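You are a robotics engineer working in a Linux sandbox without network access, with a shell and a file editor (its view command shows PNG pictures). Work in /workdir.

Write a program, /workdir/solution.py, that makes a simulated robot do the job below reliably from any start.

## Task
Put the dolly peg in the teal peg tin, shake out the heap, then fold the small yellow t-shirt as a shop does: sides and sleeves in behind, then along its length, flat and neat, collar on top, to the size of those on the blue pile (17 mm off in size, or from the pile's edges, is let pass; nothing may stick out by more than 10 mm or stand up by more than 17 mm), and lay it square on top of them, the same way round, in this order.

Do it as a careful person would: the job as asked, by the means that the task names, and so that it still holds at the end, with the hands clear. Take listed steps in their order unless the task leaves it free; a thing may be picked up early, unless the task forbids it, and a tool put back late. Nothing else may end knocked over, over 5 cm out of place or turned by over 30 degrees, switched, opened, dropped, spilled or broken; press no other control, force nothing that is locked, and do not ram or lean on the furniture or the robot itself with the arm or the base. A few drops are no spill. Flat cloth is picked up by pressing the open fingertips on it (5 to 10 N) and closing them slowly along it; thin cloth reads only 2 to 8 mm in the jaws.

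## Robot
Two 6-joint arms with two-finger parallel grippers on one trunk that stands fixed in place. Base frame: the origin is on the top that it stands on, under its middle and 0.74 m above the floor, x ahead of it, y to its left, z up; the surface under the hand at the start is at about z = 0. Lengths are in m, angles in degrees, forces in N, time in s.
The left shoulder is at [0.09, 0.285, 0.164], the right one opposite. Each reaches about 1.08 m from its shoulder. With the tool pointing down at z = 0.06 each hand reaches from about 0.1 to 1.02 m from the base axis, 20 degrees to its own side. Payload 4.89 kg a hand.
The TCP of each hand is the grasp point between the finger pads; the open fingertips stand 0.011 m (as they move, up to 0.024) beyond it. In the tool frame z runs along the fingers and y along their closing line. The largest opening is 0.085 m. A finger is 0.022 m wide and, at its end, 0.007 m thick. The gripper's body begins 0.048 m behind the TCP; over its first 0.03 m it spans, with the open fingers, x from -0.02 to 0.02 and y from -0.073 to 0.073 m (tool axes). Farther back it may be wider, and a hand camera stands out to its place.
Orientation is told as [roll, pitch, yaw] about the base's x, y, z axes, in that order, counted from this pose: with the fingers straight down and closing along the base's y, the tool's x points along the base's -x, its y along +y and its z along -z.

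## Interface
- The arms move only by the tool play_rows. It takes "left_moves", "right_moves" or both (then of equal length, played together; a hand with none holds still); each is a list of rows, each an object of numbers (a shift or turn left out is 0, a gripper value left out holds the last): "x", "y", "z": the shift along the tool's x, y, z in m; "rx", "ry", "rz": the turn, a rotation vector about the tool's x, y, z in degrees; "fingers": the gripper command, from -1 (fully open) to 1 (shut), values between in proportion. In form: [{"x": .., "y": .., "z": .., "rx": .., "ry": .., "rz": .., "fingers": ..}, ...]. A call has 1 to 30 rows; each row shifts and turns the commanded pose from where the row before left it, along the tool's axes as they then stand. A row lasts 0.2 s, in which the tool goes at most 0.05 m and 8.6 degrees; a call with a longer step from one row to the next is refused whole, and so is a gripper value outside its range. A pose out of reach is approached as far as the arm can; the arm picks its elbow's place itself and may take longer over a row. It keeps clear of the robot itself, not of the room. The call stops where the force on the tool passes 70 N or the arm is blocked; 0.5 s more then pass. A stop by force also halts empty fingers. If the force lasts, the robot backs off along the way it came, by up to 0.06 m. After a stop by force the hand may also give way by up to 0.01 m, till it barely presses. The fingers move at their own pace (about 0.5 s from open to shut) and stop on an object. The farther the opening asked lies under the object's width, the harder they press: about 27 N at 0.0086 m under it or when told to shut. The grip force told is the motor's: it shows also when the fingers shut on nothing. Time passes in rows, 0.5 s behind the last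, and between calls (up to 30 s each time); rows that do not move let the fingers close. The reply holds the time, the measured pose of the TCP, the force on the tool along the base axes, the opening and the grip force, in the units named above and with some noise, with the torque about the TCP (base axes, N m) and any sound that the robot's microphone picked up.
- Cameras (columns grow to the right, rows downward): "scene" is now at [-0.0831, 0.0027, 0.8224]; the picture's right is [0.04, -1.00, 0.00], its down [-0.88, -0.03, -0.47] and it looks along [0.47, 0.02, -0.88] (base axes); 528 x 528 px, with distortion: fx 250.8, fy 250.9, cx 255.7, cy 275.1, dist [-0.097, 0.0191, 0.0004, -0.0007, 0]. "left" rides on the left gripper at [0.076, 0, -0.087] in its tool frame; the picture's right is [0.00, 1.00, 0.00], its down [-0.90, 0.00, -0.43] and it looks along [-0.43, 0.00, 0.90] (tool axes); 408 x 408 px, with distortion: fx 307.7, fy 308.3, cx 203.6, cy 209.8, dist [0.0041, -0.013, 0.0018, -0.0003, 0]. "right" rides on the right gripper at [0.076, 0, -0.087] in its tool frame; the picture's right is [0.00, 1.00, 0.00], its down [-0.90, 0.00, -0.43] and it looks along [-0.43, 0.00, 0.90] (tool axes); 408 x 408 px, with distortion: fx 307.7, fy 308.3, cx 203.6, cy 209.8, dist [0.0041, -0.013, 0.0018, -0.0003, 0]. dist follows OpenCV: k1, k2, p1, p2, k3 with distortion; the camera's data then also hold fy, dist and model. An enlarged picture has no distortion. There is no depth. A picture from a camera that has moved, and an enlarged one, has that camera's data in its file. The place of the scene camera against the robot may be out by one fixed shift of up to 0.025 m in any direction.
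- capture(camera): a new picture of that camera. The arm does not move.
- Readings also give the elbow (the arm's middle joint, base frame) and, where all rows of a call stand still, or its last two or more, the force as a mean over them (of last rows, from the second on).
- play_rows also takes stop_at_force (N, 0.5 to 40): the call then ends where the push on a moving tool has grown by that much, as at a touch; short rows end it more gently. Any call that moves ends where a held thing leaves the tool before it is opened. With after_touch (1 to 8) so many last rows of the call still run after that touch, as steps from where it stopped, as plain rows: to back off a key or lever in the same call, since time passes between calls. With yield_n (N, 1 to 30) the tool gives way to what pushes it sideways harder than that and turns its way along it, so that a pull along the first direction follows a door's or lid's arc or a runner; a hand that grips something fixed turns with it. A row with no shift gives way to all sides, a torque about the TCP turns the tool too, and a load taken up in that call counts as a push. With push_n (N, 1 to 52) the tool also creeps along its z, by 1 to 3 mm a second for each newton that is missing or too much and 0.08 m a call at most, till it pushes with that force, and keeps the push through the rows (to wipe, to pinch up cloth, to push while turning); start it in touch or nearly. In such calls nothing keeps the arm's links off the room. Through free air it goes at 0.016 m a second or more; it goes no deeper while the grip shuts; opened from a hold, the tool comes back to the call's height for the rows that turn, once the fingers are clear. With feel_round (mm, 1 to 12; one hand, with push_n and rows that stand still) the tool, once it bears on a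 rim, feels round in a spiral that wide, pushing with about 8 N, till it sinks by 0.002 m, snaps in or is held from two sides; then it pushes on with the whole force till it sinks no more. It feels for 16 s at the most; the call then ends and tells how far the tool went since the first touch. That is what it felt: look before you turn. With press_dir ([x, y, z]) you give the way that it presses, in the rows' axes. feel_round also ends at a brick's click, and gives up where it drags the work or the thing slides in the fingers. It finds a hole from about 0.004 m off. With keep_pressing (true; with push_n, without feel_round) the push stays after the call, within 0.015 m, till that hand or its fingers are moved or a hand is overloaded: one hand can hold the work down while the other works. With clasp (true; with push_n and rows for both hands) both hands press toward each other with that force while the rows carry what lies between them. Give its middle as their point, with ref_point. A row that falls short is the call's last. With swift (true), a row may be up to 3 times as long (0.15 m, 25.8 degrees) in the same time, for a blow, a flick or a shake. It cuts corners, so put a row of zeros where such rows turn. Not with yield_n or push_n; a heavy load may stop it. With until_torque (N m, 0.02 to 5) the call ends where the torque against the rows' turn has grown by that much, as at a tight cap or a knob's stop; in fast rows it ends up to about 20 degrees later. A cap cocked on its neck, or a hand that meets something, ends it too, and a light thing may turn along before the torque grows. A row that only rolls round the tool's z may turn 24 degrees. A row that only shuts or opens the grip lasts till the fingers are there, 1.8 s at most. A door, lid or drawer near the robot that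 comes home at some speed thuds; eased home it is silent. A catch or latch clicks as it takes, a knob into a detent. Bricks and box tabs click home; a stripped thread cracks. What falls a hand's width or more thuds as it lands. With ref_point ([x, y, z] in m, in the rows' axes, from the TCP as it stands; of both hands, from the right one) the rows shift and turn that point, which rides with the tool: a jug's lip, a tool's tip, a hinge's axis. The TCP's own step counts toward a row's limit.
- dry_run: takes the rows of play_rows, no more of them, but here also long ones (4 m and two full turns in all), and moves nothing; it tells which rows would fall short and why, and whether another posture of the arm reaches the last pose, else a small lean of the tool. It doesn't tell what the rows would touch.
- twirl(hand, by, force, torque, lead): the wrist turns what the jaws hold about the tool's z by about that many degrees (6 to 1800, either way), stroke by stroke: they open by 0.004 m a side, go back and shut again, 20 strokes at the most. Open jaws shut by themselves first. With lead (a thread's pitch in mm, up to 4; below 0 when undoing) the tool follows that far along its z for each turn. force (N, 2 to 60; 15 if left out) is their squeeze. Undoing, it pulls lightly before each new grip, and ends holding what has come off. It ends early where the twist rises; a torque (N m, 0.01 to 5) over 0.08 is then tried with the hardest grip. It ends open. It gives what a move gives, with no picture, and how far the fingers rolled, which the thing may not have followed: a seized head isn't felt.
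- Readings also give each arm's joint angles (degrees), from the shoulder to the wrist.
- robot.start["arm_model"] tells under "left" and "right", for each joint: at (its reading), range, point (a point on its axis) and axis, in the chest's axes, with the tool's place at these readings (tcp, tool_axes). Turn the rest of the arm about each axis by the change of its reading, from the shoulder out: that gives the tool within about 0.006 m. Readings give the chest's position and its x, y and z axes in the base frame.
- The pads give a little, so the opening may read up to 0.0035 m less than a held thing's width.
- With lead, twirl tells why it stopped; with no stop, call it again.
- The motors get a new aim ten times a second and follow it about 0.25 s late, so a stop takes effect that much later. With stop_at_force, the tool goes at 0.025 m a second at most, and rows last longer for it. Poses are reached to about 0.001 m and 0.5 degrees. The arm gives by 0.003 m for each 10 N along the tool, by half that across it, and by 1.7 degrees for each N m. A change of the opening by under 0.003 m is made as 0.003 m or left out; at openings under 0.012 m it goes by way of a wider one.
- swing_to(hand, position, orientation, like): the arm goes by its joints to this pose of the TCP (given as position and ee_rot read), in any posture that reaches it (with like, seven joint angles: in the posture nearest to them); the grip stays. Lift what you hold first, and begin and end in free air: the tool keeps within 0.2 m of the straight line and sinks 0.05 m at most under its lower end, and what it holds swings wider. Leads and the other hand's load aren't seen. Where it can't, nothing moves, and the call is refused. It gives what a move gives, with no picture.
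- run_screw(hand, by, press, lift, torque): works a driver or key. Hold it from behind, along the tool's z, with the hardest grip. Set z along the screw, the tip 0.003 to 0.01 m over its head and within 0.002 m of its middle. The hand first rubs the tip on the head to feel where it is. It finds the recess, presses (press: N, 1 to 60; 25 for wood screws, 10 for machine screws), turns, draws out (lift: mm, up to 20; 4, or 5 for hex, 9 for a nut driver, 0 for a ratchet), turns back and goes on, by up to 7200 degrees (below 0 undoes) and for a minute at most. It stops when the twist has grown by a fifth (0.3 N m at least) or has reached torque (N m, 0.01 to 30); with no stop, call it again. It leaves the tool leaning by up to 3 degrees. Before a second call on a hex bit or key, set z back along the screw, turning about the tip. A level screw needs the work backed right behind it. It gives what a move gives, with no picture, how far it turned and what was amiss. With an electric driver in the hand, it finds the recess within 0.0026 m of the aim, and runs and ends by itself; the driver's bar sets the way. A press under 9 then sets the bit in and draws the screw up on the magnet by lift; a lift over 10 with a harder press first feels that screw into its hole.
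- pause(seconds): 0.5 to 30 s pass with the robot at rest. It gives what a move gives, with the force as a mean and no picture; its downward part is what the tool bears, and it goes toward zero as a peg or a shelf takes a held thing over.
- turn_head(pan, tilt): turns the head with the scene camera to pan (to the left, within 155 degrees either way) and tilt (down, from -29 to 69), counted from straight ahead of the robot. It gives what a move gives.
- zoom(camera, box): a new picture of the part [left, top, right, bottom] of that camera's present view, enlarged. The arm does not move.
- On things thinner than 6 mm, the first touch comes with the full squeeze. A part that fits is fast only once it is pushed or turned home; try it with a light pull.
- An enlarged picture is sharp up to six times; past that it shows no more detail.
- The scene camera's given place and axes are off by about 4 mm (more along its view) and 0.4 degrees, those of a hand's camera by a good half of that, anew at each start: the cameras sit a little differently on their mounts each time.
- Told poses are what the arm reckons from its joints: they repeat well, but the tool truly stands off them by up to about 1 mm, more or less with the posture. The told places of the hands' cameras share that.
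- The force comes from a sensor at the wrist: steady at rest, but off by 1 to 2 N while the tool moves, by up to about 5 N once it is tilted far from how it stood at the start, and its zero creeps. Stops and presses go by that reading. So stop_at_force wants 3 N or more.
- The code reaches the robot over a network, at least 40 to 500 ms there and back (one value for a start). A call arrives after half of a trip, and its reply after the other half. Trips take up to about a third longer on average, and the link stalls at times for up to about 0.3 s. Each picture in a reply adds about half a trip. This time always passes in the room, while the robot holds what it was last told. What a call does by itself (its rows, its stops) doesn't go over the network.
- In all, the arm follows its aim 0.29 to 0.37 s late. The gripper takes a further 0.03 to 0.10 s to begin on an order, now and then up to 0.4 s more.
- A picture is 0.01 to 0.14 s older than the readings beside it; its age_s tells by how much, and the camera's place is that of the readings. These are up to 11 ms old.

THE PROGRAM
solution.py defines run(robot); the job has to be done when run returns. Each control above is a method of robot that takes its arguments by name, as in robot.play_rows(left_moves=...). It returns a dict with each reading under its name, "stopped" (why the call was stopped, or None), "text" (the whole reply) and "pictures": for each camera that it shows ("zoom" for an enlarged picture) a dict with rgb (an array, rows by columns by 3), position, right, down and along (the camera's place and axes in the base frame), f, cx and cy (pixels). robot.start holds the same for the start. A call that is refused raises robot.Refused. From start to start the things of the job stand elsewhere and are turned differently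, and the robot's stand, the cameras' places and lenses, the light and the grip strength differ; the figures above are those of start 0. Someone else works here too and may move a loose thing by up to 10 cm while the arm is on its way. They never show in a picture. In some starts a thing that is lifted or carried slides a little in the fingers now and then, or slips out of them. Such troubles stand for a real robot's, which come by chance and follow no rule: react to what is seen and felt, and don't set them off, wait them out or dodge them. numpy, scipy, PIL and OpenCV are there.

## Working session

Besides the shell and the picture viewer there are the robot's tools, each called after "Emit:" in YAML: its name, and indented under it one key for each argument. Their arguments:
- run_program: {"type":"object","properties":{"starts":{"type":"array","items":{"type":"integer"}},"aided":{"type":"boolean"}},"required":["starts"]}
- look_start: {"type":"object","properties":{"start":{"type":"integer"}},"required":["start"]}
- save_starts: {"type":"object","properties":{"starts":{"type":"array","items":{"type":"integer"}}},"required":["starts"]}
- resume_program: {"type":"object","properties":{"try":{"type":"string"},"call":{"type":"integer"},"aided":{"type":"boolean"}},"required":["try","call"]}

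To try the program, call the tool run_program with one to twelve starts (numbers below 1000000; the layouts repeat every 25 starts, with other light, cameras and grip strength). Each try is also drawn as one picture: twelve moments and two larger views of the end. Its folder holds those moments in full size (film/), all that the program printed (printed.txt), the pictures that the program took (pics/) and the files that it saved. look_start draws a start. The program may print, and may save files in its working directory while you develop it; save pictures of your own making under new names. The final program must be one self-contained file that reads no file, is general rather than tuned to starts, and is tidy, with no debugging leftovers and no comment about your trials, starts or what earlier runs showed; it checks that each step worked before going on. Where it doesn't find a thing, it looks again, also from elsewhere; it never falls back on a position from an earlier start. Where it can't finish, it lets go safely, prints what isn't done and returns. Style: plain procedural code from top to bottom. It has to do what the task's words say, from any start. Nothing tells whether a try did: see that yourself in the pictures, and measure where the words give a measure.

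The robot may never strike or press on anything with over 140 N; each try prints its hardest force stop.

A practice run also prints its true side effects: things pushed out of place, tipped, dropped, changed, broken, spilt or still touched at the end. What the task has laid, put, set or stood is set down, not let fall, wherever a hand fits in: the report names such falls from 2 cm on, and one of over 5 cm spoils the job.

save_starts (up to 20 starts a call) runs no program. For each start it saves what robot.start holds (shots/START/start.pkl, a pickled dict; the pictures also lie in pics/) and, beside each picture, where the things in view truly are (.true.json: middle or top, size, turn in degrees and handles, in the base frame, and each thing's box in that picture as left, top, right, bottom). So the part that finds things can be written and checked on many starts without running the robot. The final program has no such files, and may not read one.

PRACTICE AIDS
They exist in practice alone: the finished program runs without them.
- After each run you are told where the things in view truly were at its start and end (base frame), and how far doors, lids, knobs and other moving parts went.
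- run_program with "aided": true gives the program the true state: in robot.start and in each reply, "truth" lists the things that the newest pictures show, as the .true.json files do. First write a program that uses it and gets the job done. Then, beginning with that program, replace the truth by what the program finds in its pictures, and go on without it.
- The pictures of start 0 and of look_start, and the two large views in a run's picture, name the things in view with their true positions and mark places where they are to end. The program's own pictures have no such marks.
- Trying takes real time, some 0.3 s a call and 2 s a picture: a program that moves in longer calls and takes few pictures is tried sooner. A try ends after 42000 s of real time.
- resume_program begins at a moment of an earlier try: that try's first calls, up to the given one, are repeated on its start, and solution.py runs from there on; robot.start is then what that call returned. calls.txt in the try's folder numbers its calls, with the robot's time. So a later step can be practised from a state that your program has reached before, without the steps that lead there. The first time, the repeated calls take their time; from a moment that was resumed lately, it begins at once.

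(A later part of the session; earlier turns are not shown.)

View /workdir/tmp/a.png

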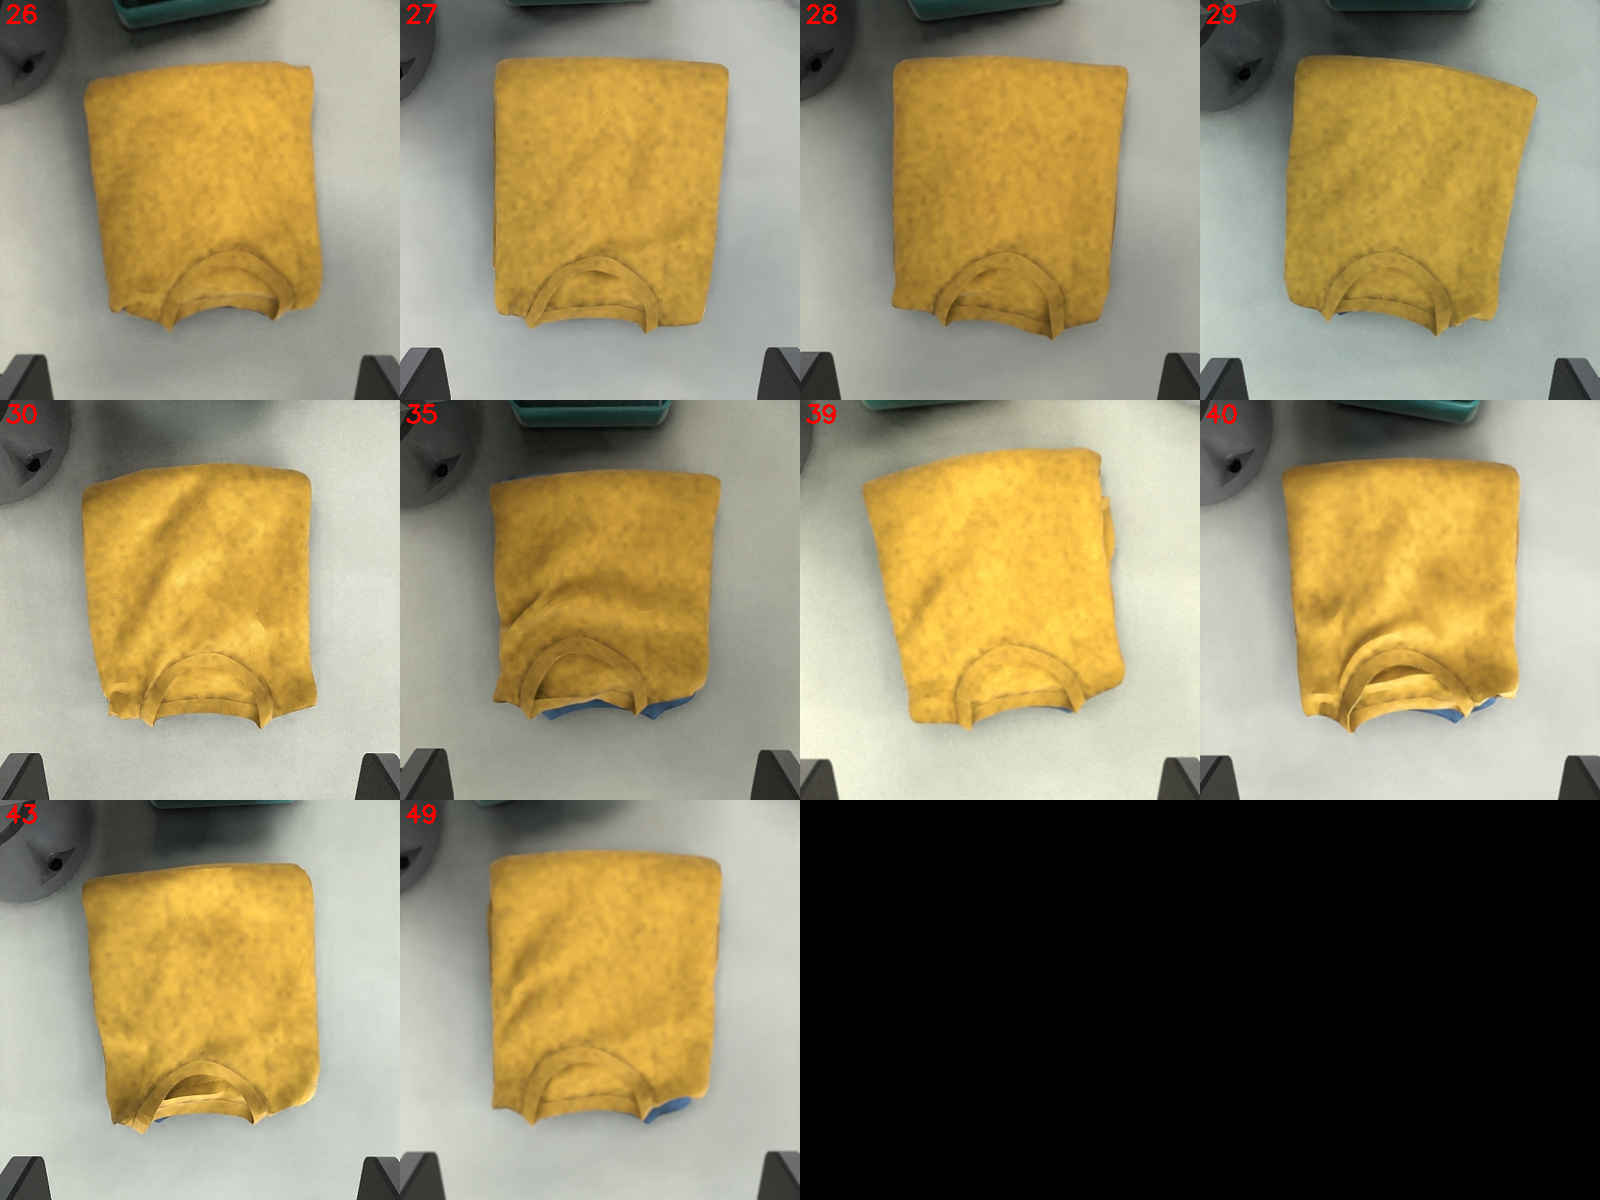

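```bash
cd /workdir && ls && wc -l p1_motion.py p2_sight.py p4_cloth.py p3_shirt.py p5_peg.py p6_job.py dev.py
```

```text
__pycache__
core.py
data14.py
dev.py
e.py
e0.py
fit.py
ghost.py
lib.py
log.txt
look.py
mk.sh
mock.py
mont.py
old
p1_motion.py
p2_sight.py
p3_shirt.py
p4_cloth.py
p5_peg.py
p6_job.py
pegrun.py
pics
r.py
runs
scan.py
shots
solution.py
start0
tl.py
tmp
tools_m.py
vis.py
vm.py
  201 p1_motion.py
  183 p2_sight.py
  414 p4_cloth.py
  128 p3_shirt.py
  177 p5_peg.py
  176 p6_job.py
   67 dev.py
 1346 total
```

```bash
cd /workdir && cat p1_motion.py p2_sight.py
```

```text
import itertools

import cv2
import numpy as np
from scipy import ndimage, spatial
from scipy.spatial.transform import Rotation

HANDS = ('left', 'right')
SIDE = {'left': 1, 'right': -1}
OTHER = {'left': 'right', 'right': 'left'}
OPEN = 0.085
TIP = 0.023         # from the TCP to the ends of the nearly shut fingers
WRIST = 0.265       # from the fingertips to the wrist
BROKEN_OFF = 'the call was broken off'
NOW = {'reply': None, 'aim': {}, 'mount': {}, 'room': None}


class Trouble(Exception):
    """A step did not go as planned."""


# ---------------------------------------------------------------- plane geometry

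def unit(v):
    return np.asarray(v, float) / max(np.linalg.norm(v), 1e-9)


def heading(degrees):
    return np.array([np.cos(np.radians(degrees)), np.sin(np.radians(degrees))])


def bearing(v):
    return float(np.degrees(np.arctan2(v[1], v[0])))


def wrapped(degrees):
    return (degrees + 180) % 360 - 180


def frame_of(pose):
    """A pose is (x, y, direction of the collar). Rows: across the shirt (u) and down its length (v)."""
    return np.array([heading(pose[2] - 90), -heading(pose[2])])


def on_table(pose, uv):
    return np.asarray(pose[:2]) + np.asarray(uv, float) @ frame_of(pose)


def on_shirt(pose, xy):
    return (np.asarray(xy, float) - pose[:2]) @ frame_of(pose).T


# ---------------------------------------------------------------- moving the hands

def stance(xy, z, yaw, width, lean=(0.0, 0.0)):
    """Place of the fingertips, yaw, lean (degrees, toward where the fingers point) and opening."""
    return np.array([xy[0], xy[1], z, yaw, lean[0], lean[1], width], float)


def varied(s, xy=None, z=None, yaw=None, width=None, lean=None):
    return stance(s[:2] if xy is None else xy, s[2] if z is None else z, s[3] if yaw is None else yaw,
                  s[6] if width is None else width, s[4:6] if lean is None else lean)


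def tool_axes(s):
    turn = Rotation.from_rotvec([s[5], -s[4], 0], degrees=True) * Rotation.from_euler('z', s[3], degrees=True)
    return turn.as_matrix() * [-1, 1, -1]


def heard(reply):
    if 'left_position' in reply:
        NOW['reply'] = reply
    return reply


def opening(hand):
    return NOW['reply'][hand + '_grip_width']


def stance_of(tip, axes, width):
    lean = np.degrees(np.arccos(np.clip(-axes[2, 2], -1, 1))) * unit(axes[:2, 2])
    yaw = bearing(-(Rotation.from_rotvec([-lean[1], lean[0], 0], degrees=True).as_matrix() @ axes)[:2, 0])
    return stance(tip, tip[2], yaw, width, lean)


def leaning(xy, z, yaw, pitch, roll, width):
    """Stance whose tool is pitched about its closing line and then rolled about the level line through the jaws."""
    return stance_of(np.r_[xy, z], Rotation.from_euler('ZXY', [yaw, roll, pitch], degrees=True).as_matrix() * [-1, 1, -1], width)


def standing(hand):
    """The hand's stance now; the orientation last asked for is kept where the reading agrees with it."""
    axes = Rotation.from_euler('xyz', NOW['reply'][hand + '_ee_rot'], degrees=True).as_matrix() * [-1, 1, -1]
    s, aim = stance_of(NOW['reply'][hand + '_position'] + TIP * axes[:, 2], axes, opening(hand)), NOW['aim'].get(hand)
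    if aim is not None:
        s[6] = aim[6]
        if not NOW['reply'].get('stopped') and abs(wrapped(aim[3] - s[3])) + np.linalg.norm(aim[4:6] - s[4:6]) < 2:
            s[3:6] = aim[3:6]
    return s


def arm_heading(hand, s):
    wrist = s[:2] - WRIST * tool_axes(s)[:2, 2] - [0.06, 0.42 * SIDE[hand]]
    return bearing(wrist) + SIDE[hand] * np.degrees(np.arcsin(min(0.127 / np.linalg.norm(wrist), 1)))


def wrist_roll(hand, s):
    return wrapped(s[3] - arm_heading(hand, s))


def easy_yaw(hand, xy, yaw):
    """That yaw or its opposite, whichever rolls the wrist less."""
    return yaw if abs(wrist_roll(hand, stance(xy, 0, yaw, 0))) <= 90 else yaw + 180


def fingers(width):
    return float(np.clip(1 - 2 * width / OPEN, -1, 1))


def row_between(a, b):
    before, after = tool_axes(a), tool_axes(b)
    shift = before.T @ (b[:3] - a[:3] - TIP * (after[:, 2] - before[:, 2]))
    return np.r_[shift, Rotation.from_matrix(before.T @ after).as_rotvec(degrees=True)]


def as_row(numbers):
    return dict(zip(('x', 'y', 'z', 'rx', 'ry', 'rz'), np.round(numbers, 6).tolist()))


def rows_along(ways, step, turn):
    """Rows that take the hands through their stances in time with each other."""
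    rows = {hand: [] for hand in ways}
    last = {hand: standing(hand) for hand in ways}
    for index in range(max(len(way) for way in ways.values())):
        legs, count = {}, 1
        for hand, way in ways.items():
            a, b = last[hand].copy(), way[min(index, len(way) - 1)].copy()
            a[3], b[3] = (arm_heading(hand, s) + wrist_roll(hand, s) for s in (a, b))
            parts = np.array([row_between(a + (b - a) * k / 4, a + (b - a) * (k + 1) / 4) for k in range(4)])
            size = max(np.linalg.norm(parts[:, :3], axis=1).max() / step, np.linalg.norm(parts[:, 3:], axis=1).max() / turn)
            count = max(count, int(np.ceil(4 * size)))
            legs[hand], last[hand] = (a, b), b
        for hand, (a, b) in legs.items():
            for k in range(count):
                rows[hand].append(as_row(row_between(a + (b - a) * k / count, a + (b - a) * (k + 1) / count)))
            if abs(b[6] - a[6]) > 0.0005:
                rows[hand][-count]['fingers'] = fingers(b[6])
    return rows


def play(robot, rows, **options):
    try:
        reply = heard(robot.play_rows(**{hand + '_moves': r for hand, r in rows.items()}, **options))
    except robot.Refused:
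        reply = heard(dict(robot.pause(seconds=0.5), stopped=BROKEN_OFF))
    trace(reply, rows)
    return reply


def move(robot, ways, step=0.048, turn=8.2, resumes=2, **options):
    """Takes the hands along their ways and makes sure that they arrived; a call that is broken off is taken up again."""
    rows = rows_along(ways, step, turn)
    total = len(next(iter(rows.values())))
    for first in range(0, total, 30):
        reply = play(robot, {hand: r[first:first + 30] for hand, r in rows.items()}, **options)
        if reply['stopped'] or 'out of reach' in reply['text']:
            for hand in ways:
                NOW['aim'].pop(hand, None)
            if 'stop_at_force' in options and 'as was asked' in (reply['stopped'] or ''):
                return
            if reply['stopped'] == BROKEN_OFF and resumes:
                hand = max(ways, key=lambda h: np.ptp(ways[h], axis=0)[:3].max())
                nearest = np.argmin(np.linalg.norm((ways[hand] - standing(hand))[:, :3], axis=1))
                return move(robot, {hand: way[nearest:] for hand, way in ways.items()}, step, turn, resumes - 1, **options)
            raise Trouble(reply['stopped'] or 'a pose was out of reach')
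    for hand, way in ways.items():
        NOW['aim'][hand] = way[-1].copy()
        if np.linalg.norm(standing(hand)[:3] - way[-1][:3]) > 0.02:
            raise Trouble('the %s hand did not get where it was sent' % hand)


def in_reach(robot, ways):
    rows = rows_along(ways, 0.3, 60)
    text = robot.dry_run(**{hand + '_moves': r for hand, r in rows.items()})['text']
    say('   dry:', text[:170].replace('\n', ' '))
    return 'every row is in reach' in text


def over(hand, goal, clear=0.08):
    """A way through free air: up, across and down to the goal."""
    start = standing(hand)
    return [varied(start, z=max(start[2], clear)), varied(goal, z=max(goal[2], clear)), goal]


def parked(hand):
    return stance((0.42, 0.48 * SIDE[hand]), 0.25, 0, OPEN)


def travel(robot, goals, clear=0.08):
    """Brings hands to their goals; one that has no goal gets out of the way."""
    move(robot, {hand: over(hand, goals.get(hand, parked(hand)), clear) for hand in HANDS})


# ---------------------------------------------------------------- seeing

CELL = 0.0015
MAP_ORIGIN = np.array([-0.12, -0.75])
MAP_SHAPE = (680, 950)


def project(pic, points):
    d = np.asarray(points, np.float32) - np.asarray(pic['position'], np.float32)
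    depth = np.maximum(d @ np.asarray(pic['along'], np.float32), 1e-3)
    x, y = d @ np.asarray(pic['right'], np.float32) / depth, d @ np.asarray(pic['down'], np.float32) / depth
    if pic.get('dist') is not None:
        k1, k2, p1, p2, k3 = map(float, pic['dist'])
        r2 = np.minimum(x * x + y * y, 2.5)
        s = 1 + r2 * (k1 + r2 * (k2 + r2 * k3))
        x, y = x * s + 2 * p1 * x * y + p2 * (r2 + 2 * x * x), y * s + p1 * (r2 + 2 * y * y) + 2 * p2 * x * y
    return np.stack([pic['cx'] + pic['f'] * x, pic['cy'] + pic.get('fy', pic['f']) * y], -1).astype(np.float32)


def to_cell(xy):
    return (np.asarray(xy, float) - MAP_ORIGIN) / CELL


def to_xy(cell):
    return MAP_ORIGIN + CELL * np.asarray(cell, float)


def value_at(image, xy):
    cells = np.clip(np.round(to_cell(xy)).astype(int), 0, np.array(MAP_SHAPE) - 1)
    return image[cells[..., 0], cells[..., 1]]


def top_view(pic, z=0.003):
    """The picture redrawn as a map of the plane at that height."""
    xy = to_xy(np.stack(np.mgrid[0:MAP_SHAPE[0]:5, 0:MAP_SHAPE[1]:5] + 2.0, -1))
    uv = project(pic, np.concatenate([xy, np.full_like(xy[..., :1], z)], -1))
    uv = cv2.resize(uv, MAP_SHAPE[::-1], interpolation=cv2.INTER_LINEAR)
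    return cv2.remap(np.ascontiguousarray(pic['rgb']), uv[..., 0], uv[..., 1], cv2.INTER_LINEAR)


def table_white(view):
    px = view[::4, ::4].reshape(-1, 3).astype(np.float32)
    px = px[px.min(1) > 0.72 * px.max(1)]
    px = px[px.sum(1) > 0.6 * np.percentile(px.sum(1), 95)]
    return np.median(px, 0)


def ratios(view, white=None):
    """Blue to green, green to red and brightness, all 1 on the bare table."""
    white = table_white(view) if white is None else white
    c = (cv2.GaussianBlur(view.astype(np.float32), (0, 0), 0.7) + 3) / (white + 3)
    return c[..., 2] / c[..., 1], c[..., 1] / c[..., 0], c[..., 1]


def largest(mask):
    labels, count = ndimage.label(mask)
    return labels == 1 + np.argmax(np.bincount(labels.ravel())[1:]) if count else mask


def grown(mask, cells):
    return cv2.dilate(mask.astype(np.uint8), cv2.getStructuringElement(cv2.MORPH_ELLIPSE, (2 * cells + 1,) * 2)) > 0


def area(mask):
    return mask.sum() * CELL ** 2


def shirt_mask(view, white=None):
    bg, gr, light = ratios(view, white)
    core = (bg < 0.58) & (gr > 0.66) & (gr < 1.05) & (light > 0.3)
    core[int(to_cell((0.8, 0))[0]):] = False
    core = largest(ndimage.binary_opening(core, iterations=2))
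    return ndimage.binary_fill_holes(ndimage.binary_propagation(core, mask=core | (bg < 0.68) & grown(core, 3)))


def pile_mask(view, white):
    bg, gr, _ = ratios(view, white)
    return ndimage.binary_fill_holes(largest(ndimage.binary_opening((bg > 1.17) & (gr > 1.2), iterations=2)))


def outline(mask):
    if area(mask) < 0.002:
        raise Trouble('what was looked for is not in the picture')
    contours, _ = cv2.findContours(mask.astype(np.uint8), cv2.RETR_EXTERNAL, cv2.CHAIN_APPROX_NONE)
    return to_xy(max(contours, key=cv2.contourArea)[:, 0, ::-1])


def rim(points, step=0.003):
    """Evenly spaced points of a closed line, with their outward normals."""
    closed = np.vstack([points, points[:1]])
    run = np.r_[0, np.cumsum(np.linalg.norm(np.diff(closed, axis=0), axis=1))]
    p = np.stack([np.interp(np.arange(0, run[-1], step), run, closed[:, k]) for k in (0, 1)], 1)
    if np.sum(p[:, 0] * np.roll(p[:, 1], -1) - p[:, 1] * np.roll(p[:, 0], -1)) < 0:
        p = p[::-1]
    t = np.roll(p, -2, 0) - np.roll(p, 2, 0)
    t /= np.maximum(np.linalg.norm(t, axis=1, keepdims=True), 1e-9)
    return p, np.stack([t[:, 1], -t[:, 0]], 1)


def joined(half, other):
    """Closed line of one half and the mirror image of another."""
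    return np.vstack([half, np.array(other)[::-1] * [-1, 1]])


def settle_pose(shape, edge, pose):
    """Draws the shape's outline onto the seen one; gives the pose and how well each of its points lies."""
    (q, m), (p, n) = shape, edge
    tree = spatial.cKDTree(np.c_[p, 0.02 * n])
    pose = np.array(pose, float)
    for reach in (0.015, 0.01, 0.007, 0.005, 0.005):
        x, normal = on_table(pose, q), m @ frame_of(pose)
        gap, j = tree.query(np.c_[x, 0.02 * normal])
        weight = np.exp(-0.25 * (gap / (reach + 0.003)) ** 2) * (gap < 3 * reach + 0.005)
        arm = x - x.mean(0)
        a = np.c_[normal, arm[:, 0] * normal[:, 1] - arm[:, 1] * normal[:, 0]] * weight[:, None]
        b = np.sum((p[j] - x) * normal, 1) * weight
        dx, dy, turn = np.linalg.solve(a.T @ a + np.diag([0.1, 0.1, 0.002]), a.T @ b)
        arm = pose[:2] - x.mean(0)
        pose += [dx - turn * arm[1], dy + turn * arm[0], np.degrees(turn)]
    gap, _ = tree.query(np.c_[on_table(pose, q), 0.02 * m @ frame_of(pose)])
    return pose, np.exp(-0.5 * (gap / 0.009) ** 2)


def find_pose(shape, edge, worth):
    """Best lie of the shape on the seen outline, which may show only a part of it."""
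    (q, m), (p, n) = shape, edge
    found = []
    for angle in range(0, 360, 6):
        frame = frame_of((0, 0, angle))
        i, j = np.nonzero((m[::2] @ frame) @ n[::2].T > 0.93)
        cells = np.round((p[::2][j] - (q[::2] @ frame)[i] - p.mean(0)) / 0.008).astype(int) + 100
        votes = np.bincount(np.clip(cells, 0, 199) @ [200, 1], worth[::2][i], 40000).reshape(200, 200)
        votes = cv2.GaussianBlur(votes.astype(np.float32), (0, 0), 1.0)
        best = np.unravel_index(np.argmax(votes), votes.shape)
        found.append((votes[best], np.r_[p.mean(0) + (np.array(best) - 100) * 0.008, angle]))
    fits = [settle_pose(shape, edge, pose) for _, pose in sorted(found, key=lambda f: -f[0])[:12]]
    return max(fits, key=lambda fit: fit[1] @ worth)


def inward_from(mask, tip, reach=0.035):
    points = to_xy(np.argwhere(mask))
    return unit(points[np.linalg.norm(points - tip, axis=1) < reach].mean(0) - tip)


def corners_of(mask):
    return cv2.approxPolyDP(cv2.convexHull(outline(mask).astype(np.float32)), 0.012, True)[:, 0].astype(float)


def farthest(points, places):
    """The one of the points that lies farthest from those places and leaves room for the fingers."""
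    gaps = np.min([np.linalg.norm(points - place, axis=1) for place in places], 0)
    return points[np.argmax(gaps - (value_at(NOW['room'], points) < [0.045, 0.025]).any(1))]


def viewpoint(xy, height, slant=0.0, reverse=False):
    """Stance whose camera, at that height, sees the place clear of the fingers, slanting away from the robot."""
    s = stance((0, 0), 0, 180 * reverse, OPEN, (slant + (15.0 if reverse else -15.0), 0))
    s[:3] = [xy[0] - height * np.tan(np.radians(slant)), xy[1], height] - tool_axes(s) @ [0.076, 0, -0.087 - TIP]
    return s


def trued(pic, camera):
    """The picture with its camera's axes put right."""
    names = ('right', 'down', 'along')
    axes = NOW['mount'].get(camera, np.eye(3)) @ np.array([pic[name] for name in names])
    return dict(pic, **dict(zip(names, axes)))


def picture(robot, camera):
    pic = trued(heard(robot.capture(camera=camera))['pictures'][camera], camera)
    tr()
    return pic


def close_up(robot, camera, pic, point, size):
    """Enlarged picture of a square of that size round the point."""
    middle = project(pic, point)
    half = min(0.5 * size * pic['f'] / np.linalg.norm(np.asarray(point) - pic['position']), len(pic['rgb']) / 2)
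    middle = np.clip(middle, half, len(pic['rgb']) - half)
    box = [int(v) for v in np.r_[middle - half, middle + half]]
    return trued(heard(robot.zoom(camera=camera, box=box))['pictures']['zoom'], camera)
```

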